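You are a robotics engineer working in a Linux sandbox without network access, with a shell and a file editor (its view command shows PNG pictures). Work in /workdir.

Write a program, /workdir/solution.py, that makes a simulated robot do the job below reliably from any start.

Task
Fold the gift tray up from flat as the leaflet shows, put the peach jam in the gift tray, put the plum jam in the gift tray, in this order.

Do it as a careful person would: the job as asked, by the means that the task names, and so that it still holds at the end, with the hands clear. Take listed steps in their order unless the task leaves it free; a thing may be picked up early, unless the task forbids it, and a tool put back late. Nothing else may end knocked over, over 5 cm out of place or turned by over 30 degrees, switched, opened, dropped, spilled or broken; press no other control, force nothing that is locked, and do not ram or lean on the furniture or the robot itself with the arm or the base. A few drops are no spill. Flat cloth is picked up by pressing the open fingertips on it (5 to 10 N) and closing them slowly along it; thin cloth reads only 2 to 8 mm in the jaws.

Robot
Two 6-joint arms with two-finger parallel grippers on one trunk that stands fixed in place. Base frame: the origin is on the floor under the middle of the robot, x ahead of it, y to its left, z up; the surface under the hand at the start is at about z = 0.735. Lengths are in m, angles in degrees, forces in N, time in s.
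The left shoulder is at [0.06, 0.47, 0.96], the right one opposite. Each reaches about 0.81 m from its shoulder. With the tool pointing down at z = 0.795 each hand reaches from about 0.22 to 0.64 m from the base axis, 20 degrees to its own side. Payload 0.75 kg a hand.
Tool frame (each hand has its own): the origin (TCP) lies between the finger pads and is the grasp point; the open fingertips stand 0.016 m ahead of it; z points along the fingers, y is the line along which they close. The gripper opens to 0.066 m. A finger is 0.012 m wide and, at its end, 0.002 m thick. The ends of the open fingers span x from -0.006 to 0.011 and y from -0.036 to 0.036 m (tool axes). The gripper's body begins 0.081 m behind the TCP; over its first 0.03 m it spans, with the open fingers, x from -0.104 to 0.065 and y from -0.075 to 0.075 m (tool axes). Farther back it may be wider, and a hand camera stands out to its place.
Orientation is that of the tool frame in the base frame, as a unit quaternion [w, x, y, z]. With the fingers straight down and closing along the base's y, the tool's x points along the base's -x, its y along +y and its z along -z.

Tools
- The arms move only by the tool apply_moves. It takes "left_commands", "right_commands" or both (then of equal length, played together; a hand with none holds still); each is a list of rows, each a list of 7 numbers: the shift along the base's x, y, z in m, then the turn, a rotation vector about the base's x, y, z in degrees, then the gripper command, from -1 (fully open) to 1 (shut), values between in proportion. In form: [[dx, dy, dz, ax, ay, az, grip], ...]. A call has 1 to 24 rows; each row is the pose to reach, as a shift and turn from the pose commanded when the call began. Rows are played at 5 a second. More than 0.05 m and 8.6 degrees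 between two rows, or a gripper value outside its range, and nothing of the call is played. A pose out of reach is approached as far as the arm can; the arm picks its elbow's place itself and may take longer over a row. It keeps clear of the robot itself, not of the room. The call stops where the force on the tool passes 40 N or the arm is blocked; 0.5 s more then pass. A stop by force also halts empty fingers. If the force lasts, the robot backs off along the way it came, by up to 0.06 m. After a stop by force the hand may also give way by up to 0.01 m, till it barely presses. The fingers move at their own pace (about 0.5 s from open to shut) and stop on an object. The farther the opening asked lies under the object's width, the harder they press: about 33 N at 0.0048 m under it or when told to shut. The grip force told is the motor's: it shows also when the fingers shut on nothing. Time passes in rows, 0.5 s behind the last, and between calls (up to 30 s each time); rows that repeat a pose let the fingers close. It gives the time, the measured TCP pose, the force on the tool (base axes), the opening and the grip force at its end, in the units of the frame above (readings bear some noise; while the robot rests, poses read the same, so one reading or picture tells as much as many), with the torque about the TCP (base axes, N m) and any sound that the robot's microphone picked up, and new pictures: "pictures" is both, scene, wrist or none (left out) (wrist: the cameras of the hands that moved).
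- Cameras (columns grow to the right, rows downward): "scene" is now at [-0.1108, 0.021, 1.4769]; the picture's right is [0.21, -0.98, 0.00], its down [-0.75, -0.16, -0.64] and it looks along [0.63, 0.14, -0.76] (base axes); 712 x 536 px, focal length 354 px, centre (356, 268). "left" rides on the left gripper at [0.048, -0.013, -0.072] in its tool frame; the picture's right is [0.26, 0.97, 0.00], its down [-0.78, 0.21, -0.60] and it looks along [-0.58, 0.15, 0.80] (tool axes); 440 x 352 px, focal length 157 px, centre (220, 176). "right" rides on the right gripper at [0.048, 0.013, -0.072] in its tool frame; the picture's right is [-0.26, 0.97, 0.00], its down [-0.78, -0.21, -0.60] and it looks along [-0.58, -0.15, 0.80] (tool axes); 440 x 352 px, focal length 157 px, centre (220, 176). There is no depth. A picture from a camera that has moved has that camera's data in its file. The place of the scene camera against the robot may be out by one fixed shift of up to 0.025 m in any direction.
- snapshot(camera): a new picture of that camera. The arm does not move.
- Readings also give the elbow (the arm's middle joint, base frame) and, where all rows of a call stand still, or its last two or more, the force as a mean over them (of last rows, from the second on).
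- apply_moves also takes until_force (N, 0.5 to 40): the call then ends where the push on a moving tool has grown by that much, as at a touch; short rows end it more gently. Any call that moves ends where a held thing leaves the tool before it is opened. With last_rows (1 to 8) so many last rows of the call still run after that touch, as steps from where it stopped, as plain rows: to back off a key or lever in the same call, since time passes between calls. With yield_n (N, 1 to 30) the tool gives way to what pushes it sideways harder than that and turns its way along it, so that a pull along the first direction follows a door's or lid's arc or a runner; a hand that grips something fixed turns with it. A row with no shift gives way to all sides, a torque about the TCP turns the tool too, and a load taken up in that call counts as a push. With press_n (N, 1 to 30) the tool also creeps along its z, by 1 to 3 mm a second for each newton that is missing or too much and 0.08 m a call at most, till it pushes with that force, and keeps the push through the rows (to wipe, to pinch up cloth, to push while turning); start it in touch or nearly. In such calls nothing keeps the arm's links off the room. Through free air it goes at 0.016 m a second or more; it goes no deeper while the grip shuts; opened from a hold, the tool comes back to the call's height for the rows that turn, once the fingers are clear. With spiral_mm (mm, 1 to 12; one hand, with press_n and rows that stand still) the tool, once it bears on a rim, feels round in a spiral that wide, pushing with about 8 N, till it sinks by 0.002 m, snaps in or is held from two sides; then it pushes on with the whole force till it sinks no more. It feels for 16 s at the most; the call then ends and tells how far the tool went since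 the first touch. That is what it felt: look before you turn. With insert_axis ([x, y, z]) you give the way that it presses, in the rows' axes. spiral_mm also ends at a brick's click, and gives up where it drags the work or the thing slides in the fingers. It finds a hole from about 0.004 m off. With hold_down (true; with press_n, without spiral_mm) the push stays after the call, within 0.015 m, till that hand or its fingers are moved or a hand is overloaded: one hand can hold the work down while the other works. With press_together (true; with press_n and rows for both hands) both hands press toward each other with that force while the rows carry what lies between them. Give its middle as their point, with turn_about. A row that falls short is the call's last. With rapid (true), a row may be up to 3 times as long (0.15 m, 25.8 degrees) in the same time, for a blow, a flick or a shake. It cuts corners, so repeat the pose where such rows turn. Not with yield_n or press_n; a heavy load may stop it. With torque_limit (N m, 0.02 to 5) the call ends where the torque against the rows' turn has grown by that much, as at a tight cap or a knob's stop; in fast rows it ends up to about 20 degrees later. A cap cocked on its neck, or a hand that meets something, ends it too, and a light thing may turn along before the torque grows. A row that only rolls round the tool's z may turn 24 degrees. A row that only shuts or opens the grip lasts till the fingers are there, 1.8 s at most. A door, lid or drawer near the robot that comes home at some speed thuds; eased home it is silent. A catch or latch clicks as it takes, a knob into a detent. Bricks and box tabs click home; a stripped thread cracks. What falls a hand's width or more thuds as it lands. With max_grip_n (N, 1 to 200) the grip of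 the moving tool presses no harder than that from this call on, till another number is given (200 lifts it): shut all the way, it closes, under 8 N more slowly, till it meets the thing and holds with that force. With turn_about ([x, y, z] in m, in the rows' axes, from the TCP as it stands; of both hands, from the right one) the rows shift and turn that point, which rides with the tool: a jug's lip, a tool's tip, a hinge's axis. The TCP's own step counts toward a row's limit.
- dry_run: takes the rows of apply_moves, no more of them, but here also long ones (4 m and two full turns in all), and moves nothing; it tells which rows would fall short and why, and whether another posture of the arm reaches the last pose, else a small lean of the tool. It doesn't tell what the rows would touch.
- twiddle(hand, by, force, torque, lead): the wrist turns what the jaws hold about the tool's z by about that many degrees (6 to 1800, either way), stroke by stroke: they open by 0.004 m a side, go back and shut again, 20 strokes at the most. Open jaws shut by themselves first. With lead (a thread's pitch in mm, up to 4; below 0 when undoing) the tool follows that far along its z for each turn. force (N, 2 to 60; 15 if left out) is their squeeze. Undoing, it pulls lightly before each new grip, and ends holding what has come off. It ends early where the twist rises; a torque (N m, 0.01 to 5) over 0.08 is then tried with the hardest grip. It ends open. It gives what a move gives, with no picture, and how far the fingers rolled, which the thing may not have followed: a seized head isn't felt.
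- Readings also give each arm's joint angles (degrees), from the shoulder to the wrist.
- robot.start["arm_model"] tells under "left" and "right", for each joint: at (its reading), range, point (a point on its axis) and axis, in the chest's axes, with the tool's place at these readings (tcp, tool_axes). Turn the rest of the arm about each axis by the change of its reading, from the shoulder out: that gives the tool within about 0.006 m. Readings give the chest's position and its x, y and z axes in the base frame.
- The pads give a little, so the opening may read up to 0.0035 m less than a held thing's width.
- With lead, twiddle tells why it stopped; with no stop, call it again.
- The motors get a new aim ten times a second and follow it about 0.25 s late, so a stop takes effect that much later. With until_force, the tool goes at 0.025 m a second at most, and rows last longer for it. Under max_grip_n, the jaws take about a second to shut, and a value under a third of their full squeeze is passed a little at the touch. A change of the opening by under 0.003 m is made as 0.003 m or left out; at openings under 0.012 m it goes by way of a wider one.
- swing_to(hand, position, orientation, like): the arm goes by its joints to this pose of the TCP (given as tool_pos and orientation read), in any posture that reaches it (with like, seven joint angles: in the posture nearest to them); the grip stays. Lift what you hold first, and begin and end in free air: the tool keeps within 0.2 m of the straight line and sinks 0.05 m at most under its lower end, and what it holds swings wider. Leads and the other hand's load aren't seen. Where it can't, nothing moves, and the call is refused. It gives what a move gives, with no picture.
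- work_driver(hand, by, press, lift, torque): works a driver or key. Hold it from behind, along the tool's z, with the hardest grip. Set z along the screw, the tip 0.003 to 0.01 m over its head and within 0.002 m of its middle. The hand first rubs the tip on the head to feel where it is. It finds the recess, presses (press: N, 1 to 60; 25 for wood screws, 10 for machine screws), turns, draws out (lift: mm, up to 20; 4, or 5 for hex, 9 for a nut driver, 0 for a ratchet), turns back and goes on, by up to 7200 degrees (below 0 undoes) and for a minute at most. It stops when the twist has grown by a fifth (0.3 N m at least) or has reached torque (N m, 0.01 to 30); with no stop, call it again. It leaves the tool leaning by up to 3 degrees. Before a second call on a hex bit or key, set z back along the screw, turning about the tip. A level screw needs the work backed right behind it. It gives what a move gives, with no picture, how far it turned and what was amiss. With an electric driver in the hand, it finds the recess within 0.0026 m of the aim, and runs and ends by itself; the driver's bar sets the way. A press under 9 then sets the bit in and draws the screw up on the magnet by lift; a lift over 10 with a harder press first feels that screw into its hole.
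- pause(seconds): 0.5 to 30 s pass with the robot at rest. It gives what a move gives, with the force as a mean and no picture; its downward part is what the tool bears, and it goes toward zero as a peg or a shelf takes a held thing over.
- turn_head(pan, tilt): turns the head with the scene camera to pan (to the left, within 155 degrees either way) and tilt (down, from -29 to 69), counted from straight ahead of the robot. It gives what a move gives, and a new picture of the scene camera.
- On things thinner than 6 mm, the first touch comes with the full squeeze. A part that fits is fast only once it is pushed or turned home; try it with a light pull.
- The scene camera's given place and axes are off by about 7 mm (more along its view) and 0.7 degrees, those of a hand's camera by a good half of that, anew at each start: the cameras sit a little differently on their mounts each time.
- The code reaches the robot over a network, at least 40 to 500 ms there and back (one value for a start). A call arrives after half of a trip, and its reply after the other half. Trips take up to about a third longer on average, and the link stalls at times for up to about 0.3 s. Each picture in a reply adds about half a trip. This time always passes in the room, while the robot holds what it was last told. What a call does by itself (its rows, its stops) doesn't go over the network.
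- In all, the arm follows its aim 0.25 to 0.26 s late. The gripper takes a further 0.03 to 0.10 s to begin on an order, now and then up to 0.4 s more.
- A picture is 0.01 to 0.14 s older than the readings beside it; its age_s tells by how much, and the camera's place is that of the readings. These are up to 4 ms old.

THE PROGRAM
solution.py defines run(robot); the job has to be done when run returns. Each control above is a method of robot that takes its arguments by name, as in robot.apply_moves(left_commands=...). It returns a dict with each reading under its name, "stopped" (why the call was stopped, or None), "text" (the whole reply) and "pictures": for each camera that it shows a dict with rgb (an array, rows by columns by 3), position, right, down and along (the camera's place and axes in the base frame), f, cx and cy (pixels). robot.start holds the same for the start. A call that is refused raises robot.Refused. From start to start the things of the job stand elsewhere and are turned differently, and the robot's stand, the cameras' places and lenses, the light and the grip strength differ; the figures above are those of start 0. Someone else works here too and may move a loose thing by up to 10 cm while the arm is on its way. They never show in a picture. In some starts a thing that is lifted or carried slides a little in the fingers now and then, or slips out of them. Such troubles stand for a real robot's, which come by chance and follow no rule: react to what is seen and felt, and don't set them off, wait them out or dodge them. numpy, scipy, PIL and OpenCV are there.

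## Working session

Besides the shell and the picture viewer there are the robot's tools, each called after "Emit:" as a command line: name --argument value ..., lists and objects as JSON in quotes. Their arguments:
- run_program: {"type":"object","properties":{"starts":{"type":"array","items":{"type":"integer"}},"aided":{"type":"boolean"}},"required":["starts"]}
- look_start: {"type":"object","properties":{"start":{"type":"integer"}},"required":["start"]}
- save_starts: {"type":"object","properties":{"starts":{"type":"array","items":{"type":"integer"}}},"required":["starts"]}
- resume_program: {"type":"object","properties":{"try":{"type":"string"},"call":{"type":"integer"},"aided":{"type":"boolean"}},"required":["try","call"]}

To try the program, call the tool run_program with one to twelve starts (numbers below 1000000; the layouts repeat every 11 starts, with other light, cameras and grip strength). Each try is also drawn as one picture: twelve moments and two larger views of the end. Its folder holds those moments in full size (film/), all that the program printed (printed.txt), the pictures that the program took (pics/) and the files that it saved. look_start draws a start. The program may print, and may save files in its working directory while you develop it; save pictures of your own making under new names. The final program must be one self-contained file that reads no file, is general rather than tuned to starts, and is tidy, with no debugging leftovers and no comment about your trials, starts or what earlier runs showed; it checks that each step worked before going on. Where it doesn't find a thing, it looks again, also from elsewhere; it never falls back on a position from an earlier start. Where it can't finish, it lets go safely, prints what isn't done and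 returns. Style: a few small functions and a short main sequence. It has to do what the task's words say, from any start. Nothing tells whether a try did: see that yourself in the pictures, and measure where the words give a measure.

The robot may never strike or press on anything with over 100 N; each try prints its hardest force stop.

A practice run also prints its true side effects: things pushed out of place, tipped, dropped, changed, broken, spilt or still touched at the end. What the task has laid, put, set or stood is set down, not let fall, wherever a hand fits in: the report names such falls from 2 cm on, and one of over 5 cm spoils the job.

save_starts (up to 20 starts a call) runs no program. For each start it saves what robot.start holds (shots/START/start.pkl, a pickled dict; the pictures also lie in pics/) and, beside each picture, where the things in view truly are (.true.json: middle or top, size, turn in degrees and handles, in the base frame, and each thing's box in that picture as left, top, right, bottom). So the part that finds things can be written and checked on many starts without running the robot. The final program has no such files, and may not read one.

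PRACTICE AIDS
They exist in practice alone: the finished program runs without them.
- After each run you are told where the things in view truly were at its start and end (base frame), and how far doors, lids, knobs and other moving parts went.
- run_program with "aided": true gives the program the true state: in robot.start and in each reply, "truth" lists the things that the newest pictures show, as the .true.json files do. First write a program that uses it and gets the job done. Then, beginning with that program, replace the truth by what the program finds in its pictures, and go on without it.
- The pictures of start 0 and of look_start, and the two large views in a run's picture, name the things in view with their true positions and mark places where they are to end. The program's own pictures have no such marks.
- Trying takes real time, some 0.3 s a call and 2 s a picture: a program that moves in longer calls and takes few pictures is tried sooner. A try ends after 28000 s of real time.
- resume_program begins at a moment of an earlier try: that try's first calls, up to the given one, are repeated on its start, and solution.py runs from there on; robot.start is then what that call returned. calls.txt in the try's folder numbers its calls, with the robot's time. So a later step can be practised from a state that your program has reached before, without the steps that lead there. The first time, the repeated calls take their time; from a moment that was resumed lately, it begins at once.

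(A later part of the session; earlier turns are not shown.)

```bash
cd /workdir; ls; cat b.sh; wc -l src/*; cat sum.sh
```

```text
b.sh
d.sh
dev
k.sh
last.sh
mont.py
pics
runs
shots
solution.py
src
start0
sum.sh
tr.sh
v.sh
#!/bin/bash
# b.sh final | b.sh [extra dev file]
cd /workdir/src
if [ "$1" = final ]; then cat [a-f]_*.py > ../solution.py; else cat [a-f]_*.py z_dev.py "$@" > ../solution.py; fi
python3 -m py_compile ../solution.py && rm -rf ../__pycache__
  267 src/a_arm.py
  381 src/b_tray.py
  124 src/c_cell.py
  424 src/d_fold.py
  181 src/e_jar.py
   34 src/f_main.py
   95 src/z_dev.py
 1506 total
#!/bin/bash
# sum.sh prefix: one line of key numbers per run
python3 - "$@" <<'PY'
import sys,glob,re
for p in sys.argv[1:]:
  for d in sorted(glob.glob('/workdir/runs/%s*'%p)):
    L=open(d+'/dbg.txt').read().split('\n'); out=[]
    def g(l,*k): return ' '.join((re.search(re.escape(x)+r':-?\d+',l) or [x+':0'])[0] for x in k)
    for i,l in enumerate(L):
        if re.search(r'overfold_wall \[ *25 +-?1[01]\d +80',l): out.append(g(l,'w-','e--') if ' r ' in l else g(l,'w+','e++'))
        if re.search(r'roll_flap \[ *-?82',l): out.append('roll '+g(l,'w+',*(('t-','i-') if ' l ' in l else ('t+','i+'))))
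        if 'click' in l: out.append('CLICK@'+L[i+1].split()[2])
        if l.startswith('STEP') and re.search('shove|carry|ears',l): out.append(l.split()[2][:5].replace('fold_','ears'))
        if l.startswith('TROUBLE') and 'fold_tray' not in l: out.append('!!'+l.split()[1]+':'+next(x for x in L[i-1::-1] if re.match(r'  #\d+ [lr] ',x)).split()[2]+':'+' '.join(l.split()[3:10]))
    print(d.split('/')[-1],'|'.join(out))
PY
```

```bash
cd /workdir; cat src/a_arm.py src/b_tray.py
```

```text
"""Fold the gift tray up from flat, then put the peach jam and the plum jam in it.

Lengths in the base frame are in m, those on the tray and between the jaws in mm; angles are in degrees.
"""
import re
from contextlib import suppress
from typing import NamedTuple

import cv2
import numpy as np
from numpy.linalg import norm
from scipy import ndimage
from scipy.optimize import least_squares
from scipy.spatial.transform import Rotation

TABLE = 0.735
UP = np.array([0.0, 0.0, 1.0])
DOWN = np.diag([-1.0, 1.0, -1.0])


class Trouble(Exception):
    """A step cannot go on as planned."""


# ---------------------------------------------------------------- geometry

def vec(*numbers):
    return np.array(numbers, float)


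def wrap(angle, period=360):
    return (angle + period / 2) % period - period / 2


def cos_sin(angle):
    return np.cos(np.radians(angle)), np.sin(np.radians(angle))


def heading(angle):
    return vec(*cos_sin(angle), 0)


def bearing(direction):
    return np.degrees(np.arctan2(direction[1], direction[0]))


def turned(rotation_vector):
    return Rotation.from_rotvec(rotation_vector, degrees=True).as_matrix()


def turn_between(old, new):
    return Rotation.from_matrix(new @ old.T).as_rotvec(degrees=True)


def hand_axes(look, toward=0.0, tilt=0.0):
    """A hand that points down, its camera facing heading `look`, its fingers tilted toward heading `toward`."""
    return turned(heading(toward - 90) * tilt) @ turned(UP * look) @ DOWN


# ---------------------------------------------------------------- arms

TIP = vec(0.003, 0, 0.016)                     # between the fingertips, in the tool frame
JOINTS = [0, 1, 3, 4, 5, 6]                    # the entries of a joint reading that move
SOFTNESS = vec(0.12, 0.17, 0.17, 1, 0.5, 1)    # degrees that each joint gives per N m
TRUNK_CLEARANCE = 0.25                         # from the base's axis to the fingertips
OPEN, SHUT = 66, 0


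class Aim(NamedTuple):
    """Where the fingertips are to be, and with what force they are to push there."""
    tip: np.ndarray
    axes: np.ndarray
    jaws: float
    push: np.ndarray = vec(0, 0, 0)
    resting: bool = False

    def by(self, shift):
        return self._replace(tip=self.tip + shift, push=vec(0, 0, 0), resting=False)

    def raised(self, mm):
        return self.by(UP * mm / 1000)

    def opened(self, jaws):
        return self._replace(jaws=jaws)

    def pushing(self, force):
        return self._replace(push=force)

    def leaning(self, newtons):
        return self._replace(push=-UP * newtons, resting=True)


class Row(NamedTuple):
    """An aim, the joints' angles and last directions there, and the pose that the motors are told for it."""
    aim: Aim
    joints: np.ndarray
    drift: np.ndarray
    position: np.ndarray
    axes: np.ndarray


class Chain:
    """The kinematics of one arm."""

    def __init__(self, model, chest):
        self.zero, self.limits, self.axes = (np.array(model[key])[JOINTS] for key in ("at", "range", "axis"))
        self.points, self.tcp = np.add(model["point"], chest)[JOINTS], np.add(model["tcp"], chest)
        self.tool = Rotation.from_matrix(np.transpose(model["tool_axes"])).as_matrix()

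    def forward(self, joints):
        """The tool's place, its axes and the Jacobian."""
        axes, shift, lines = np.eye(3), np.zeros(3), []
        for axis, point, step in zip(self.axes, self.points, turned(self.axes * (joints - self.zero)[:, None])):
            lines.append((axes @ axis, axes @ point + shift))
            axes, shift = axes @ step, shift + axes @ (point - step @ point)
        place, (spin, pivot) = axes @ self.tcp + shift, np.swapaxes(lines, 0, 1)
        return place, axes @ self.tool, np.c_[np.cross(spin, place - pivot), spin].T

    def inverse(self, place, axes, joints):
        for _ in range(100):
            at, at_axes, jacobian = self.forward(joints)
            miss = np.r_[place - at, np.radians(turn_between(at_axes, axes))]
            if abs(miss).max() < 1e-5:
                break
            step = np.degrees(np.linalg.solve(jacobian.T @ jacobian + 1e-5 * np.eye(6), jacobian.T @ miss))
            joints = np.clip(joints + step * min(1, 15 / abs(step).max()), *self.limits.T)
        if norm(miss) > 0.002:
            raise Trouble("a pose is out of reach")
        return joints


class Arm:
    """One arm, steered by its fingertips, with allowance for the joints' offsets, friction and softness."""

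    def __init__(self, cell, name):
        self.cell, self.name, self.sign = cell, name, 1 if name == "left" else -1
        self.chain = Chain(cell.now["arm_model"][name], cell.now["chest position"])
        self.shoulder = self.chain.points[1]
        self.learnt = np.zeros((2, 6))
        self.row, self.in_step = self.row_here(OPEN), False

    @property
    def aim(self):
        return self.row.aim

    @property
    def offsets(self):
        return self.cell.belief.mean[CAMERA[self.name]]

    def read(self, what):
        return self.cell.now[f"{self.name}_{what}"]

    def width(self):
        return 1000 * self.read("gripper_width")

    def read_pose(self):
        return np.array(self.read("tool_pos")), Rotation.from_quat(np.roll(self.read("orientation"), -1)).as_matrix()

    def read_joints(self):
        return self.chain.inverse(*self.read_pose(), np.array(self.read("joint angles"))[JOINTS])

    def aim_of(self, joints, jaws):
        place, axes, _ = self.chain.forward(joints)
        return Aim(place + axes @ TIP, axes, jaws)

    def row_here(self, jaws):
        joints = self.read_joints() + self.offsets
        return Row(self.aim_of(joints, jaws), joints, np.zeros(6), *self.read_pose())

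    def correct(self, change):
        """Take up a change in the estimate of the joints' offsets."""
        joints = self.row.joints + change
        tip, axes = self.aim_of(joints, SHUT)[:2]
        self.row = self.row._replace(joints=joints, aim=self.aim._replace(tip=tip, axes=axes))

    def distance(self, point):
        return norm((point - self.shoulder)[:2])

    def reaches(self, point, limit):
        return self.distance(point) < limit and norm(point[:2]) > TRUNK_CLEARANCE

    def posture(self, aim):
        """The joint angles for an aim, elbow up."""
        outward = bearing(aim.tip - 0.2 * aim.axes[:, 2] - self.shoulder)
        guess = vec(-self.sign * outward, 40, 80, 0, 60, wrap(self.sign * (bearing(-aim.axes[:, 0]) - outward)))
        return self.chain.inverse(aim.tip - aim.axes @ TIP, aim.axes, guess)

    def row_for(self, aim, last):
        joints = self.chain.inverse(aim.tip - aim.axes @ TIP, aim.axes, last.joints)
        drift = vec(0, 1, 0, 0, 0, 0) if aim.resting else np.clip(last.drift + 10 * (joints - last.joints), -1, 1)
        jacobian = self.chain.forward(joints)[2]
        rising = vec(-0.16, 0.25, 0.05, -0.2, -0.3, -0.2) + self.learnt[0]
        falling = vec(0.16, -0.5 - 6 * jacobian[2, 1], 0.95, 0.18, 0.22, 0.2) + self.learnt[1]
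        lag = (rising * (1 + drift) + falling * (1 - drift)) / 2
        give = SOFTNESS * (jacobian.T @ np.r_[aim.push, np.cross(aim.axes @ TIP, aim.push)])
        return Row(aim, joints, drift, *self.chain.forward(joints - self.offsets - lag + give)[:2])

    def plan(self, aims, step):
        """For each aim, the rows that lead to it in a straight line."""
        row, legs = self.row, []
        for aim in aims:
            start, rows = row.aim, []
            shift, turn, push = aim.tip - start.tip, turn_between(start.axes, aim.axes), aim.push - start.push
            count = int(max(norm(shift) / step, norm(turn) / max(5, 250 * step), norm(push) / 6) + 0.999) or 1
            for t in np.arange(1, count + 1) / count:
                last, row = row, self.row_for(aim._replace(
                    tip=start.tip + t * shift, axes=turned(t * turn) @ start.axes, push=start.push + t * push), row)
                jump, twist = row.position - last.position, turn_between(last.axes, row.axes)
                if norm(jump) > 0.048 or norm(twist) > 8.4:
                    rows.append(row._replace(position=last.position + jump / 2, axes=turned(twist / 2) @ last.axes))
                rows.append(row)
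            legs.append(rows)
        return legs

    def commands(self, rows):
        return [np.r_[row.position - self.row.position, turn_between(self.row.axes, row.axes),
                      1 - row.aim.jaws / 33].tolist() for row in rows]

    def swing(self, row):
        """Tell the motors a row's pose outright; later rows count from it."""
        orientation = np.roll(Rotation.from_matrix(row.axes).as_quat(), 1)
        self.cell.call("swing_to", hand=self.name, position=row.position.tolist(), orientation=orientation.tolist(),
                       like=np.insert(row.joints, 2, 0).tolist())
        self.row, self.in_step = row, True

    def start_over(self):
        """The robot has changed the pose that the motors are told; count from the measured one for now."""
        self.row, self.in_step = self.row_here(self.aim.jaws), False

    def astray(self):
        return norm(self.row_here(SHUT).aim.tip - self.aim.tip) > 0.02

    def move(self, *aims, step=0.02, **options):
        self.cell.play({self: aims}, step, **options)

    def fly(self, *aims, step=0.02, **options):
        """Move through free air, and learn from the miss how far the joints lag."""
        self.move(*aims, step=step, **options)
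        miss = self.read_joints() + self.offsets - self.row.joints
        if self.in_step and abs(miss).max() < 2:
            gain = vec(0.2, 0.4, 0.4, 0.15, 0.15, 0.15) * [self.row.drift > 0.99, self.row.drift < -0.99]
            self.learnt += gain * miss.clip(-0.6, 0.6)

    def brace(self, force):
        """Push on what the fingertips rest on, and make up for what the force reading falls short."""
        self.move(*[self.aim.pushing(force)] * 2)
        self.move(*[self.aim.pushing(force + np.clip(force + self.read("wrist_force"), -7, 7))] * 2)

    def travel(self, aim, height=0.125, **options):
        """Go to an aim over everything on the table."""
        start, end = (a.by(UP * max(0, TABLE + height - a.tip[2])) for a in (self.aim, aim))
        first, last = self.row.joints, self.posture(end)
        count = int(abs(last - first).max() / 30) + 1
        between = [aim._replace(tip=start.tip + t * (end.tip - start.tip),
                                axes=self.chain.forward(first + t * (last - first))[1])
                   for t in np.arange(1, count) / count]
        if not self.in_step:
            self.move(start, **options)
            self.swing(self.row)
        self.fly(start, *between, end, aim, step=0.03, **options)

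    def parked(self):
        return Aim(self.shoulder + vec(0.3, -0.05 * self.sign, 0.02), hand_axes(0), OPEN)

    def swing_home(self):
        self.swing(self.row_for(self.parked(), self.row._replace(joints=self.posture(self.parked()))))


# ---------------------------------------------------------------- the tray's shape

def mirrored(*half):
    return np.array(half + tuple((x, -y) for x, y in half[::-1]), float)


# The panels' outlines: the first number runs away from the crease, the second along it.
CARD = 0.003
FLOOR = mirrored((-93.2, 56.5), (93.2, 56.5))
LONG_WALL = mirrored((0, 90), (53.5, 90))
EAR_SHAPE = np.array([(0, 3), (47, 4), (52, 7), (52, 36), (27, 50), (0, 51.5)])
END_FLAP = mirrored((0, 58.5), (53.2, 58.5)), mirrored((0, 54.3), (6.7, 54.3)), mirrored((0, 54.2), (51, 51.6))
SLOT = np.array([(84.3, 18), (84.3, 42), (88.9, 42), (88.9, 18)])

# What is estimated: the tray's x, y and heading, its creases' angles, and what is amiss with each camera's pose.
# Walls are named by their side across the tray, ends by their side along it, ears by both.
POSE, CREASES = [0, 1, 2], slice(3, 15)
WALL = {1: 3, -1: 4}
EAR = {(1, 1): 5, (1, -1): 6, (-1, 1): 7, (-1, -1): 8}
END = {1: [9, 10, 11], -1: [12, 13, 14]}
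CAMERA = {"left": slice(15, 21), "right": slice(21, 27), "scene": slice(27, 33)}

PRIED, STANDING, UPRIGHT = 20, 62, 89
FLAP_RAISED, FLAP_LOCKED = (49, 20, 2), (90, 86, 93)
WALL_GUESSES, EAR_GUESSES = range(0, 101, 5), (-60, -45, -30, -15, 40, 60, 80, 95)
FLAP_GUESSES = ((0, 0, 0), (12, 5, 2), (25, 10, 0), (37, 15, 0), FLAP_RAISED, (52, 40, 15), (52, 55, 30), (55, 58, 55),
                (65, 65, 45), (75, 80, 50), FLAP_LOCKED)


def bent(away, normal, angle):
    c, s = cos_sin(angle)
    return c * away + s * normal, c * normal - s * away


def panels(state):
    """For each panel: origin, axis away from its crease, axis along it, inner normal and outline."""
    along, across, middle = heading(state[2]), heading(state[2] + 90), vec(state[0], state[1], TABLE + CARD / 2)
    found = [(middle, along, across, UP, FLOOR)]
    for side in WALL:
        origin = middle + side * across * 0.0565
        away, normal = bent(side * across, UP, state[WALL[side]])
        found.append((origin, away, along, normal, LONG_WALL))
        for end in END:
            ear_away, ear_normal = bent(end * along, normal, state[EAR[end, side]])
            found.append((origin + end * along * 0.09, ear_away, away, ear_normal, EAR_SHAPE))
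    for end in END:
        origin, away, normal = middle + end * along * 0.0932, end * along, UP
        for crease, outline in zip(END[end], END_FLAP):
            away, normal = bent(away, normal, state[crease])
            found.append((origin, away, across, normal, outline))
            origin = origin + away * outline[1, 0] / 1000
    return found


def edge_samples():
    """Points on the panels' edges: panel, place (2), direction of the edge (2), outward normal (2), on a slot."""
    loops = [(k, panel[4], False) for k, panel in enumerate(panels(np.zeros(15)))]
    loops += [(0, SLOT * corner, True) for corner in EAR]
    samples = []
    for panel, outline, slot in loops:
        for p, q in zip(outline, np.roll(outline, -1, 0)):
            tangent = (q - p) / norm(q - p)
            normal = vec(tangent[1], -tangent[0])
            normal *= np.sign(normal @ (p - outline.mean(0))) * (-1 if slot else 1)
            if not slot or norm(q - p) > 6:
                samples += [(panel, *(p + s * tangent), *tangent, *normal, slot)
                            for s in np.arange(2.5, norm(q - p) - 2, 4)]
    return np.array(samples)


EDGES = edge_samples()


def panel_frames(state):
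    return np.array([panel[:4] for panel in panels(state)])


def on_card(frames, samples, face, shift=0):
    """The samples' places in the base frame, on the given face of the card."""
    frame, xy = frames[samples[:, 0].astype(int)], samples[:, 1:3] + shift
    origin, away, along, normal = np.swapaxes(frame, 0, 1)
    return origin + (xy[:, :1] * away + xy[:, 1:] * along) / 1000 + face[:, None] * normal * CARD / 2


# ---------------------------------------------------------------- cameras

def project(camera, points):
    ray = points - camera["position"]
    depth = np.maximum(ray @ camera["along"], 0.01)
    flat = np.stack([ray @ camera["right"], ray @ camera["down"]], -1) / depth[..., None]
< truncated lines 359-369 >
...2:], -1e-3)


def displaced(camera, change, about=None):
    """The camera shifted by change[:3] and turned by change[3:]."""
    turn, about = turned(change[3:]), camera["position"] if about is None else about
    return dict(camera, position=about + change[:3] + turn @ (camera["position"] - about),
                **{axis: turn @ camera[axis] for axis in ("right", "down", "along")})


def corrected(view, estimate):
    change = estimate[CAMERA[view["name"]]]
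    if view["name"] == "scene":
        return displaced(view, change)
    change = view["jacobian"] @ change
    return displaced(view, np.r_[np.radians(change[:3]), change[3:]], view["tcp"])


def sample(image, pixels):
    return ndimage.map_coordinates(image, [pixels[..., 1], pixels[..., 0]], order=1, mode="nearest")


FINGER = np.array([(0.0109, 0.0403, 0.001), (0.008, 0.033, 0.016), (-0.002, 0.033, 0.016), (-0.0048, 0.033, 0.001)])


def finger_edges(camera):
    """Pixels on the outline of the open fingertips, and its normals there."""
    pixels, normals = [], []
    for side in (1, -1):
        corners = project(camera, FINGER * [1, side, 1])
        for a, b in zip(corners, corners[1:]):
            normal = vec(b[1] - a[1], a[0] - b[0]) / norm(b - a)
            pixels += [a + t * (b - a) for t in np.linspace(0.2, 0.8, 7)]
            normals += [normal * np.sign(normal @ (a - corners.mean(0)))] * 7
    return np.array(pixels), np.array(normals)


def find_mount(picture, arm):
    """How a hand camera truly sits in the tool frame, told from the dark open fingertips in its picture."""
    place, axes = arm.read_pose()
    camera = dict(picture, position=(picture["position"] - place) @ axes,
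                  **{axis: picture[axis] @ axes for axis in ("right", "down", "along")})
    light = cv2.GaussianBlur(picture["rgb"].max(2).astype("f4"), (0, 0), 0.7)
    capped = np.minimum(cv2.GaussianBlur(light, (0, 0), 1.0), 110)
    shifts = np.mgrid[-16:16.1:1.5, -16:16.1:1.5].reshape(2, -1).T / 1000
    depth, guesses = (FINGER.mean(0) * [1, 0, 1] - camera["position"]) @ camera["along"], []
    for ahead in np.arange(-0.018, 0.0181, 0.003):
        pixels, normals = finger_edges(displaced(camera, np.r_[ahead * camera["along"], 0, 0, 0]))
        pixels = pixels - (shifts * camera["f"] / (depth - ahead))[:, None]
        score = (sample(capped, pixels + 2.5 * normals) - 2 * sample(capped, pixels - 2.5 * normals)).mean(1)
        right, down = shifts[score.argmax()]
        shift = ahead * camera["along"] + right * camera["right"] + down * camera["down"]
        guesses.append((score.max(), *shift, 0, 0, 0))

    def misses(change, seen, normals):
        off_edge = ((finger_edges(displaced(camera, change))[0] - seen) * normals).sum(1)
        return np.r_[off_edge, change[:3] / 0.005, change[3:] / 0.4]

    mount = np.array(max(guesses)[1:])
    for reach in (4, 3, 2):
        (pixels, normals), along = finger_edges(displaced(camera, mount)), np.arange(-reach - 1, reach + 1.01, 0.5)
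        rise = np.maximum(np.gradient(sample(light, pixels[:, None] + along[:, None] * normals[:, None]), axis=1), 0)
        rise = np.where(rise > 0.5 * rise.max(1, keepdims=True), rise, 0) ** 2
        seen = pixels + normals * (rise @ along / (rise.sum(1) + 1e-9))[:, None]
        mount = least_squares(misses, mount, args=(seen, normals), loss="soft_l1", f_scale=0.7,
                              x_scale=[0.001] * 3 + [0.5] * 3).x
    return mount


# ---------------------------------------------------------------- seeing the tray

def colour_maps(rgb):
    """Maps that tell the red card from the table; `vote` is 1 on card, -1 off it, and 0 on what is dark or grey."""
    red, green, blue = np.moveaxis(cv2.GaussianBlur(rgb.astype("f4"), (0, 0), 0.6), 2, 0)
    washed_out = (red > 190) & (red - green > 3 * abs(green - blue) + 25)
    ratio = (red - green) / (red + green + 8) + 0.2 * washed_out
    lit = red * ((red > 1.3 * blue) | (red > 170))
    vote = ((ratio > 0.36) & (lit > 45)).astype("f4") - ((ratio < 0.3) & (lit > 55))
    return dict(redness=red - 1.9 * green + 0.45 * blue, ratio=ratio, lit=lit, vote=vote)


def fill(mask, camera, corners):
    """Draw the part of a convex polygon that lies before the camera."""
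    depth = (corners - camera["position"]) @ camera["along"] - 0.015
    if depth.min() < 0:
        kept = []
        for p, q, d, e in zip(corners, np.roll(corners, -1, 0), depth, np.roll(depth, -1)):
            kept += [p] * int(d >= 0) + ([p + (q - p) * d / (d - e)] if d * e < 0 else [])
        corners = np.array(kept)
    if len(corners):
        cv2.fillConvexPoly(mask, np.round(project(camera, corners) * 16).astype("i4"), 1, shift=4)


def silhouettes(views, estimate):
    faces = [origin + (outline[:, :1] * away + outline[:, 1:] * along) / 1000
             for origin, away, along, _, outline in panels(estimate)]
    for view in views:
        camera, mask = corrected(view, estimate), np.zeros(view["vote"].shape, "u1")
        for corners in faces:
            fill(mask, camera, corners)
        yield view, mask.view(bool)


def overlap(views, estimate):
    """Roughly how many cm2 of the modelled tray look like card, less those that do not."""
    return sum(view["vote"][mask].sum() * view["pixel_area"] for view, mask in silhouettes(views, estimate))


def hidden(camera, state, points, own):
    """Whether the rays to these points meet another panel than their own."""
    rays, met = points - camera["position"], np.zeros(len(points), bool)
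    for k, (origin, away, along, normal, outline) in enumerate(panels(state)):
        origin = origin + normal * CARD / 2 * np.sign((camera["position"] - origin) @ normal)
        t = (origin - camera["position"]) @ normal / (rays @ normal + 1e-12)
        hit, edge = 1000 * (camera["position"] + t[:, None] * rays - origin), np.roll(outline, -1, 0) - outline
        inside = (edge[:, 0] * ((hit @ along)[:, None] - outline[:, 1])
                  - edge[:, 1] * ((hit @ away)[:, None] - outline[:, 0])) / norm(edge, axis=1)
        met |= ((inside > -0.3).all(1) | (inside < 0.3).all(1)) & (t > 0) & (own != k)
    return met


def outline_points(camera, state, reach):
    """The edge samples that lie on the tray's outline in a picture, with their face, pixel and outward normal."""
    frames = panel_frames(state)
    frame = frames[EDGES[:, 0].astype(int)]
    face = np.sign(((camera["position"] - frame[:, 0]) * frame[:, 3]).sum(1))
    points = on_card(frames, EDGES, face)
    pixels = project(camera, points)
    tangent, outward = (project(camera, on_card(frames, EDGES, face, EDGES[:, k:k + 2])) - pixels for k in (3, 5))
    normals = tangent[:, ::-1] * [1, -1] / (norm(tangent, axis=1, keepdims=True) + 1e-9)
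    scale = (normals * outward).sum(1)
    shown = ((pixels > 3) & (pixels < np.array(camera["lit"].shape[::-1]) - 4)).all(1)
    shown &= (points - camera["position"]) @ camera["along"] > 0.02
    shown &= np.where(EDGES[:, 7], (abs(scale) > 0.55) & (reach < 4), abs(scale) > 0.08)
    for gap in (1, 3, 6):
        shown &= ~hidden(camera, state, on_card(frames, EDGES, face, gap * EDGES[:, 5:7]), EDGES[:, 0])
    return EDGES[shown], face[shown], pixels[shown], (normals * np.sign(scale)[:, None])[shown]


def match_edges(camera, state, reach):
    """Pair the outline's points with where the card's edge is seen, up to `reach` pixels along their normals."""
    samples, face, pixels, normals = outline_points(camera, state, reach)
    along = np.arange(-reach - 2.5, reach + 2.51, 0.5)
    lines = pixels[:, None] + along[:, None] * normals[:, None]
    redness, ratio, lit = (sample(camera[k], lines) for k in ("redness", "ratio", "lit"))
    card, other, at = (ratio > 0.36) & (lit > 45), (ratio < 0.3) & (lit > 55), np.arange(5, len(along) - 5)
    edge = card[:, at - 3] & card[:, at - 5] & ~card[:, at + 3]
    edge &= other[:, at + 3] | other[:, at + 5] | (samples[:, 7:] > 0)
    score = edge * (redness[:, at - 1] - redness[:, at + 1]) / (1 + (along[at] / reach) ** 2)
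    found, near = score.max(1) > 8, at[score.argmax(1)][:, None] + np.arange(-3, 4)
    fall = np.maximum(np.take_along_axis(redness, near - 1, 1) - np.take_along_axis(redness, near + 1, 1), 0) ** 2
    offset = (fall * along[near]).sum(1) / (fall.sum(1) + 1e-9)
    return samples[found], face[found], (pixels + offset[:, None] * normals)[found], normals[found]


def agreement(views, estimate):
    """The shares of the modelled tray's area and outline that look as they should, of all that is lit."""
    area, sides = [], []
    for view, mask in silhouettes(views, estimate):
        pixels, normals = outline_points(corrected(view, estimate), estimate, 4)[2:]
        area += list(view["vote"][ndimage.binary_erosion(mask)] * view["pixel_area"])
        sides += zip(sample(view["vote"], pixels - 2 * normals), -sample(view["vote"], pixels + 2 * normals))
    lit = [min(pair) > 0 for pair in sides if min(np.abs(pair)) > 0.5]
    return np.clip(area, 0, None).sum() / (np.abs(area).sum() + 1e-9), sum(lit) / max(len(lit), 60)


def climb(score, start, steps):
    """Pattern search for a higher score, along the entries that have a step."""
    best, moves = score(start), np.diag(steps)[steps > 0]
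    for scale in (1, 0.5, 0.25):
        for _ in range(8):
            before = best
            for move in np.r_[moves, -moves] * scale:
                if (value := score(start + move)) > best:
                    start, best = start + move, value
            if best == before:
                break
    return start


class Belief:
    """A Gaussian estimate of the tray, of the joints' offsets and of the scene camera's error."""

    # For each entry: how unsure it is at first, how near the edge fit needs it, and the step for its derivative.
    SPREAD = np.r_[0.1, 0.1, 30, [0.3] * 12, [0.5, 0.6, 0.6, 2.5, 2.5, 3.5] * 2, [0.012] * 3, [0.7] * 3]
    FINE = np.r_[0.003, 0.003, 1.5, [4] * 12, [1.5] * 12, [np.inf] * 6]
    NUDGE = np.r_[1e-4, 1e-4, [0.05] * 13, [0.02] * 12, [1e-4] * 3, [0.02] * 3]

    def __init__(self):
        self.mean = np.zeros(33)
        self.cov = np.diag(self.SPREAD ** 2)
        self.unsure = {}

    def loosen(self, entries, spread):
        entries = np.r_[entries]
        self.cov[entries, entries] += np.square(spread)

    def expect(self, entries, values, spread, others=()):
        """These entries have changed: likely to `values`, else to one of `others`."""
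        self.mean[entries] = values
        self.loosen(entries, spread)
        if len(others):
            self.unsure[tuple(np.r_[entries])] = others

    def doubt(self, entries, others):
        self.expect(entries, self.mean[entries], 5, others)

    def doubt_creases(self):
        for group, guesses in (WALL, WALL_GUESSES), (EAR, EAR_GUESSES), (END, FLAP_GUESSES):
            for entries in group.values():
                self.doubt(entries, guesses)

    def rough_fit(self, views):
        """Bring what is uncertain near enough for the edges to be matched, by the silhouette alone."""
        prior, estimate, spread = self.mean.copy(), self.mean.copy(), np.sqrt(np.diag(self.cov))
        steps = np.where(spread > self.FINE, np.minimum(spread, 4 * self.FINE), 0)
        for _ in range(2 if self.unsure else 1):
            for entries, others in self.unsure.items():
                entries, guesses = list(entries), np.tile(estimate, (len(others) + 1, 1))
                guesses[:, entries] = np.r_[[self.mean[entries]], np.reshape(others, (len(others), -1))]
                estimate = guesses[np.argmax([overlap(views, x) + 3 * (k == 0) for k, x in enumerate(guesses)])]
                prior[entries] = estimate[entries]
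            estimate = climb(lambda x: overlap(views, x) - 0.3 * np.square((x - prior) / spread).sum(), estimate, steps)
        return prior, estimate

    def fine_fit(self, views, prior, estimate):
        """Robust Gauss-Newton fit of the model's outline to the card's edges."""
        weight = np.linalg.inv(self.cov)
        free = np.r_[(slice(15), *(CAMERA[view["name"]] for view in views))]
        for widest in (10, 6, 4, 3, 2.5):
            reaches = [max(2.5, widest * (0.4 if view["name"] == "scene" else 1)) for view in views]
            pairs = [match_edges(corrected(view, estimate), estimate, reach) for view, reach in zip(views, reaches)]
            reach = np.repeat(reaches, [len(pair[0]) for pair in pairs])

            def misses(x):
                frames = panel_frames(x)
                return np.concatenate([
                    ((project(corrected(view, x), on_card(frames, samples, face)) - seen) * normals).sum(1)
                    for view, (samples, face, seen, normals) in zip(views, pairs)])

            miss, slope, step = misses(estimate), np.zeros((len(reach), 33)), np.zeros(33)
            for k in free:
                slope[:, k] = (misses(estimate + np.diag(self.NUDGE)[k]) - miss) / self.NUDGE[k]
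            for strictness in (1.5, 2.5, 4, 4):
                trust = 1 / (1 + ((miss + slope @ step) * strictness / reach) ** 2) / np.maximum(reach / 2, 1.5) ** 2
                information = slope.T * trust @ slope + weight
                step = -np.linalg.solve(information, slope.T * trust @ miss + weight @ (estimate - prior))
            estimate = estimate + step
        return estimate, np.linalg.inv(information)

    def update(self, views):
        """Take in the views, if the tray shows in them about as believed; one view alone settles no crease."""
        for _ in range(2):
            mean, cov = self.fine_fit(views, *self.rough_fit(views))
            if np.greater(agreement(views, mean), (0.85, 0.75)).all():
                break
            self.loosen(CREASES, 6)
        else:
            return False
        self.mean, self.cov = mean, cov
        if len(views) > 1:
            self.unsure = {}
        for entries in self.unsure:
            self.loosen(entries, 5)
        return True

    def search(self, view):
        """Look for the tray anywhere on the table before the robot."""
        places = back_project(corrected(view, self.mean), pixel_grid(view), TABLE)
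        near = (places[..., 0] > 0.15) & (places[..., 0] < 0.85) & (abs(places[..., 1]) < 0.55)
        labels = ndimage.label(ndimage.binary_closing((view["vote"] > 0) & near))[0]
        card = labels == 1 + np.bincount(labels.ravel(), minlength=2)[1:].argmax()
        if card.sum() * view["pixel_area"] < 80:
            return False
        guesses = [np.r_[places[card].mean(0)[:2], self.mean[2] + turn, self.mean[3:]] for turn in range(-90, 90, 15)]
        guesses = [climb(lambda x: overlap([view], x), guess, np.r_[0.02, 0.02, 6, np.zeros(30)])
                   for guess in sorted(guesses, key=lambda x: -overlap([view], x))[:3]]
        self.expect(POSE, max(guesses, key=lambda x: overlap([view], x))[POSE], (0.02, 0.02, 5))
        return self.update([view])
```

```bash
cd /workdir; cat src/c_cell.py src/e_jar.py src/f_main.py
```

```text
# ---------------------------------------------------------------- the robot

HEAD_POSES = (8, 52), (-18, 52), (32, 48), (8, 64)


class Cell:
    """The robot's latest readings, its arms, and what it believes about the tray."""

    def __init__(self, robot):
        self.robot, self.now, self.belief = robot, robot.start, Belief()
        self.left, self.right = self.arms = Arm(self, "left"), Arm(self, "right")
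        self.mounts, self.jars, self.head, self.clicks = {}, {}, None, 0
        self.creased = set()                   # the long walls that have been folded far enough to stay up
        self.tries = dict.fromkeys(END, 5)     # how often each end may still be pressed till its tabs click
        self.setbacks = 0                      # how often in a row a folding step has broken off

    def other(self, arm):
        return self.right if arm is self.left else self.left

    def call(self, name, **arguments):
        try:
            reply = getattr(self.robot, name)(**arguments)
        except self.robot.Refused as refusal:
            raise Trouble(str(refusal)) from None
        if "left_tool_pos" in reply:
            self.now = reply
        self.clicks += reply["text"].count("click")
        return reply

    def play(self, aims, step=0.02, carrying=False, **options):
        """Lead one arm, or both in step, through their aims."""
        rows = {arm: [] for arm in aims}
        for legs in zip(*(arm.plan(way, step) for arm, way in aims.items())):
            for arm, leg in zip(aims, legs):
                rows[arm] += leg + leg[-1:] * (max(map(len, legs)) - len(leg))
        while any(rows.values()):
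            commands = {f"{arm.name}_commands": arm.commands(rows[arm][:24]) for arm in rows}
            reply = self.call("apply_moves", **commands, **options)
            stop = reply["stopped"] or ("out of reach" in reply["text"] and "a pose is out of reach")
            where = re.search(r"stopped in row (\d+)", reply["text"])
            played = int(where[1]) if where else 24
            for arm in rows:
                arm.row, arm.in_step = rows[arm][:played][-1], arm.in_step and "press_n" not in options
                del rows[arm][:played - bool(stop)]
            if any(arm.aim.resting and arm.astray() for arm in self.arms if arm not in rows):
                stop = "the hand that held the tray down has backed off"
            if stop:
                self.take_stop(stop, harmless="left the tool" in stop and not carrying)

    def take_stop(self, stop, harmless):
        planned = [arm.row for arm in self.arms]
        for arm in self.arms:
            arm.start_over()
        if not harmless:
            raise Trouble(stop)
        for arm, row in zip(self.arms, planned):
            arm.swing(row)

    def wait(self, seconds):
        self.call("pause", seconds=seconds)

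    def let_go(self):
        """Free both hands and draw them back along their fingers, the one that holds the work down last."""
        for arm in sorted(self.arms, key=lambda arm: arm.aim.resting):
            if arm.aim.tip[2] < TABLE + 0.12:
                free = arm.aim.raised(0).opened(max(arm.aim.jaws, min(OPEN, arm.width() + 20) * (arm.width() > 1)))
                back = free.by(-0.04 * free.axes[:, 2])
                arm.move(free, free, back, back.raised(40), max_grip_n=200)

    def park(self, *arms):
        for arm in arms:
            if norm(arm.aim.tip - arm.parked().tip) > 0.03:
                arm.travel(arm.parked())

    def turn_head(self, pose):
        if pose != self.head:
            self.call("turn_head", pan=pose[0], tilt=pose[1])
            self.belief.loosen(CAMERA["scene"], [0.002] * 3 + [0.3] * 3)
            self.head = pose

    def view(self, arm=None):
        """A new picture from an arm's camera, or from the scene camera."""
        name = arm.name if arm else "scene"
        view = self.call("snapshot", camera=name)["pictures"][name]
        if arm:
            if name not in self.mounts:
                self.mounts[name] = find_mount(view, arm)
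            place, axes = arm.read_pose()
            view = displaced(view, np.r_[axes @ self.mounts[name][:3], axes @ self.mounts[name][3:]])
            view.update(tcp=place, jacobian=arm.chain.forward(arm.read_joints())[2])
        distance = norm(view["position"] - vec(*self.belief.mean[:2], TABLE)) if arm else 0.9
        return dict(view, name=name, pixel_area=(100 * distance / view["f"]) ** 2, **colour_maps(view["rgb"]))

    def learn(self, method, *views):
        """Run one of the belief's methods, and pass on to the arms what it tells of their offsets."""
        before = [arm.offsets.copy() for arm in self.arms]
        worked = method(*views)
        for arm, offsets in zip(self.arms, before):
            arm.correct(arm.offsets - offsets)
        return worked

    def without_jars(self, view):
        camera, rgb = corrected(view, self.belief.mean), view["rgb"].copy()
        for top in self.jars.values():
            rgb[jar_mask(camera, top, -0.006, JAR_HEIGHT + 0.006, JAR_RADIUS + 0.008)] = 0
        return dict(view, rgb=rgb, **colour_maps(rgb))

    def look(self, *arms):
        """Look at the tray with the scene camera and these arms' cameras."""
        self.belief.loosen(POSE, (0.004, 0.004, 1.6))
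        for arm in arms:
            self.belief.loosen(CAMERA[arm.name], [0.1] * 3 + [0.4] * 3)
        if not self.learn(self.belief.update, [self.without_jars(self.view(arm)) for arm in (None, *arms)]):
            raise Trouble("the tray is not as expected")

    def find_tray(self):
        self.park(*self.arms)
        for pose in HEAD_POSES:
            self.turn_head(pose)
            if self.learn(self.belief.search, self.without_jars(self.view())):
                return
            self.belief.doubt_creases()
        raise Trouble("the tray is not to be seen")

# ---------------------------------------------------------------- the jars

JAR_RADIUS, JAR_HEIGHT, BOARD = 0.025, 0.071, 0.012
GRIP_DEPTH = 0.032                     # how far under the lid's top the fingertips go
JAMS = "peach", "plum"
PACKING_PLACE = 0.35, -0.03


def jar_maps(view):
    """Where a picture shows gold lid, either jam, white label or nothing clear, judged against the table's colour."""
    logs = np.log(cv2.GaussianBlur(view["rgb"].astype("f4"), (0, 0), 0.7) + 6)
    places = back_project(view, pixel_grid(view), TABLE)
    wood = (abs(places[..., :2] - (0.45, 0.05)) < (0.22, 0.35)).all(-1) & (view["vote"] < 0)
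    if wood.sum() < 200:
        raise Trouble("the table is not in view")
    red, green, blue = np.moveaxis(logs - np.median(logs[wood], 0), 2, 0)
    warm, yellow = red - green, green - blue
    glare = logs[..., 1] > max(np.percentile(logs[..., 1], 99.8) - 0.03, np.log(222))
    lid = (0.35 * yellow - warm > 0.095) & (warm < 0.02) & (yellow > -0.2) & (green > -1.5)
    lid |= glare & (logs @ (1, -1, 0) < 0.05) & (logs @ (0, 1, -1) > 0.09)
    lid |= ndimage.binary_propagation(ndimage.binary_opening(lid, iterations=2), mask=glare)
    return dict(lid=lid, peach=(warm > 0.02) & (warm < 0.65) & (yellow > 0.22) & (green > -1.3) & ~lid,
                plum=(warm > 0.03) & (np.minimum(warm, 0.6) + yellow < -0.12) & (green < -0.6),
                label=(warm < -0.08) & (yellow < -0.2) & (green > -0.6), unclear=(red < -1.3) | glare)


def jar_mask(view, top, upper, lower, radius=JAR_RADIUS):
    """The pixels of a standing jar between two depths under its top."""
    ring = np.array([top + radius * heading(angle) for angle in range(0, 360, 15)])
    points, mask = np.r_[ring - upper * UP, ring - lower * UP], np.zeros(view["vote"].shape, "u1")
    if ((points - view["position"]) @ view["along"]).min() > 0.01:
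        cv2.fillConvexPoly(mask, cv2.convexHull(np.round(project(view, points) * 16).astype("i4")), 1, shift=4)
    return mask.view(bool)


def spot_jar(view, kind, rises=(BOARD / 2,)):
    """The middle of the lid of that standing jar in a picture, or None; it stands one of `rises` over the table."""
    maps = jar_maps(view)
    lid_vote = np.where(maps["lid"], 1, np.where(maps["unclear"], 0, -1))
    body_vote = np.where(maps[kind] | maps["label"], 1, np.where(maps["unclear"] | maps["lid"], 0, -1))

    def parts(top):
        return jar_mask(view, top, 0, 0), jar_mask(view, top, 0.012, 0.05) & ~jar_mask(view, top, 0, 0.012)

    def score(top):
        lid, body = parts(top)
        return lid_vote[lid].sum() + 0.5 * body_vote[body].sum()

    labels, count = ndimage.label(ndimage.binary_opening(maps["lid"]))
    found = []
    for middle in ndimage.center_of_mass(labels > 0, labels, range(1, count + 1)):
        tops = [back_project(view, np.array(middle[::-1]), TABLE + rise + JAR_HEIGHT) for rise in rises]
        lid = parts(tops[0])[0]
        if (abs(tops[0][:2] - (0.47, 0.05)) < (0.28, 0.45)).all() and maps["lid"][lid].sum() > 0.3 * lid.sum() > 0:
            top = max((climb(score, top, vec(0.004, 0.004, 0)) for top in tops), key=score)
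            lid, body = parts(top)
            own, other = (maps[name][body].sum() for name in sorted(JAMS, key=kind.__ne__))
            if maps["lid"][lid].mean() > 0.42 and own > max(other, 0.07 * body.sum()):
                found.append((maps["lid"][lid].mean() + own / body.sum(), *top))
    return np.array(max(found)[1:]) if found else None


def jar_aim(arm, top, tilt, above=0, jaws=OPEN):
    """The fingers round a jar, tilted away from the shoulder to reach far."""
    outward = bearing(top - arm.shoulder)
    return Aim(top + 0.004 * heading(outward) - GRIP_DEPTH * UP, hand_axes(outward, outward, tilt), jaws).raised(above)


def note_jars(cell, arm=None):
    view = corrected(cell.view(arm), cell.belief.mean)
    cell.jars.update({kind: top for kind in JAMS if (top := spot_jar(view, kind)) is not None})


def find_jar(cell, kind):
    """Look for a jar with the scene camera, and failing that with the hand's camera from above."""
    cell.park(*cell.arms)
    cell.jars.pop(kind, None)
    for pose in HEAD_POSES:
        if kind not in cell.jars:
            cell.turn_head(pose)
            note_jars(cell)
    for place in (0.45, 0.3), (0.4, 0.1), (0.55, 0.2), (0.35, -0.05):
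        if kind not in cell.jars:
            cell.left.travel(jar_aim(cell.left, vec(*place, TABLE + 0.23), 20))
            note_jars(cell, cell.left)
    if kind not in cell.jars:
        raise Trouble(f"the {kind} jam is not to be seen")
    cell.find_tray()
    return cell.jars[kind]


def on_tray(cell, top):
    """How far along and across the tray a jar stands, in mm."""
    x, y, yaw = cell.belief.mean[POSE]
    return 1000 * ((top - vec(x, y, 0)) @ turned(UP * yaw))[:2]


def in_tray(cell, top):
    return (abs(on_tray(cell, top)) < (70, 40)).all()


def packed(cell, kind):
    return kind in cell.jars and in_tray(cell, cell.jars[kind])


def free_spot(cell, kind):
    """Where a jar's top is to be: at the tray's far end from the hand, or else clear of the jar that is in it."""
    x, y, yaw = cell.belief.mean[POSE]
    along = 38
    for other in JAMS:
        if other != kind and packed(cell, other):
            taken = on_tray(cell, cell.jars[other])[0]
            along = np.copysign(np.clip(66 - abs(taken), 38, 56), -taken)
    return vec(x, y, TABLE + CARD + JAR_HEIGHT) + along / 1000 * heading(yaw)


def holds_jar(arm):
    return arm.aim.jaws == SHUT and arm.width() > 35


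def pick_jar(cell, kind, top):
    """Look at a jar from close by and grip it; the result is the hand's tilt."""
    arm = cell.left
    for _ in range(4):
        tilt = np.interp(max(arm.distance(top), arm.distance(free_spot(cell, kind))), (0.63, 0.72), (20, 42))
        arm.travel(jar_aim(arm, top, tilt, 65).by(-0.02 * heading(bearing(top - arm.shoulder))))
        before, top = top, spot_jar(corrected(cell.view(arm), cell.belief.mean), kind, (0, BOARD / 2, BOARD))
        if top is None:
            raise Trouble(f"the {kind} jam is gone")
        if norm(top - before) < 0.015:
            break
    arm.fly(jar_aim(arm, top, tilt, 50), jar_aim(arm, top, tilt))
    arm.move(*[arm.aim.opened(SHUT)] * 3, max_grip_n=200)
    if not holds_jar(arm):
        raise Trouble(f"the {kind} jam was missed")
    return tilt


def set_down(arm, aim):
    """Lower the held jar straight down till it bears, and let go of it if that is where it should stand."""
    arm.move(aim.raised(80), carrying=True)
    if not holds_jar(arm):
        raise Trouble("the jar has slipped out")
    arm.move(*[arm.aim] * 40, press_n=3, insert_axis=[0, 0, -1], carrying=True)
    if arm.row_here(SHUT).aim.tip[2] > aim.tip[2] + 0.035:
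        arm.start_over()
        raise Trouble("something is in the jar's way")
    free = arm.aim.opened(64)
    arm.move(*[free] * 3)
    arm.move(free.raised(20), free.raised(70))


def put_back(arm, grip):
    """Set a jar that is still in the hand down where it was taken from."""
    for _ in range(3):
        if holds_jar(arm):
            with suppress(Trouble):
                arm.travel(grip.raised(80), height=0.135, carrying=True)
                set_down(arm, grip)


def pack_jar(cell, kind):
    arm = cell.left
    top = find_jar(cell, kind)
    if in_tray(cell, top):
        return
    if not arm.reaches(free_spot(cell, kind), 0.67):
        drag_tray(cell, PACKING_PLACE, on_tray(cell, free_spot(cell, kind))[0])
        top = find_jar(cell, kind)
    tilt, grip = pick_jar(cell, kind, top), arm.aim
    try:
        arm.travel(jar_aim(arm, free_spot(cell, kind), tilt, 80, SHUT), height=0.135, carrying=True)
        cell.jars[kind] = arm.aim.tip + GRIP_DEPTH * UP
        cell.look(arm)
        set_down(arm, jar_aim(arm, free_spot(cell, kind), tilt, 0, SHUT))
    finally:
        cell.jars.pop(kind, None)
        put_back(arm, grip)
    if not in_tray(cell, find_jar(cell, kind)):
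        raise Trouble(f"the {kind} jam is not in the tray")

# ---------------------------------------------------------------- the job

def attempt(cell, task, *arguments):
    """Do a task, beginning anew with the hands clear after any trouble."""
    for _ in range(15):
        try:
            task(cell, *arguments)
            return True
        except Trouble as trouble:
            print("Beginning anew:", trouble)
            with suppress(Trouble):
                cell.let_go()
    return False


def report(cell, folded):
    """Tell what the last pictures show to be left of the job."""
    undone = [] if folded and all(closed(cell, end) for end in END) else ["fold the gift tray"]
    undone += [f"put the {kind} jam in the tray" for kind in JAMS if not packed(cell, kind)]
    print("Not done: " + "; ".join(undone) if undone else "All done.")


def run(robot):
    cell = Cell(robot)
    with suppress(Trouble):
        for arm in cell.arms:
            arm.swing_home()
    folded = attempt(cell, fold_tray)
    if folded and attempt(cell, pack_jar, "peach"):
        attempt(cell, pack_jar, "plum")
    with suppress(Trouble):
        cell.park(*cell.arms)
    report(cell, folded)
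```

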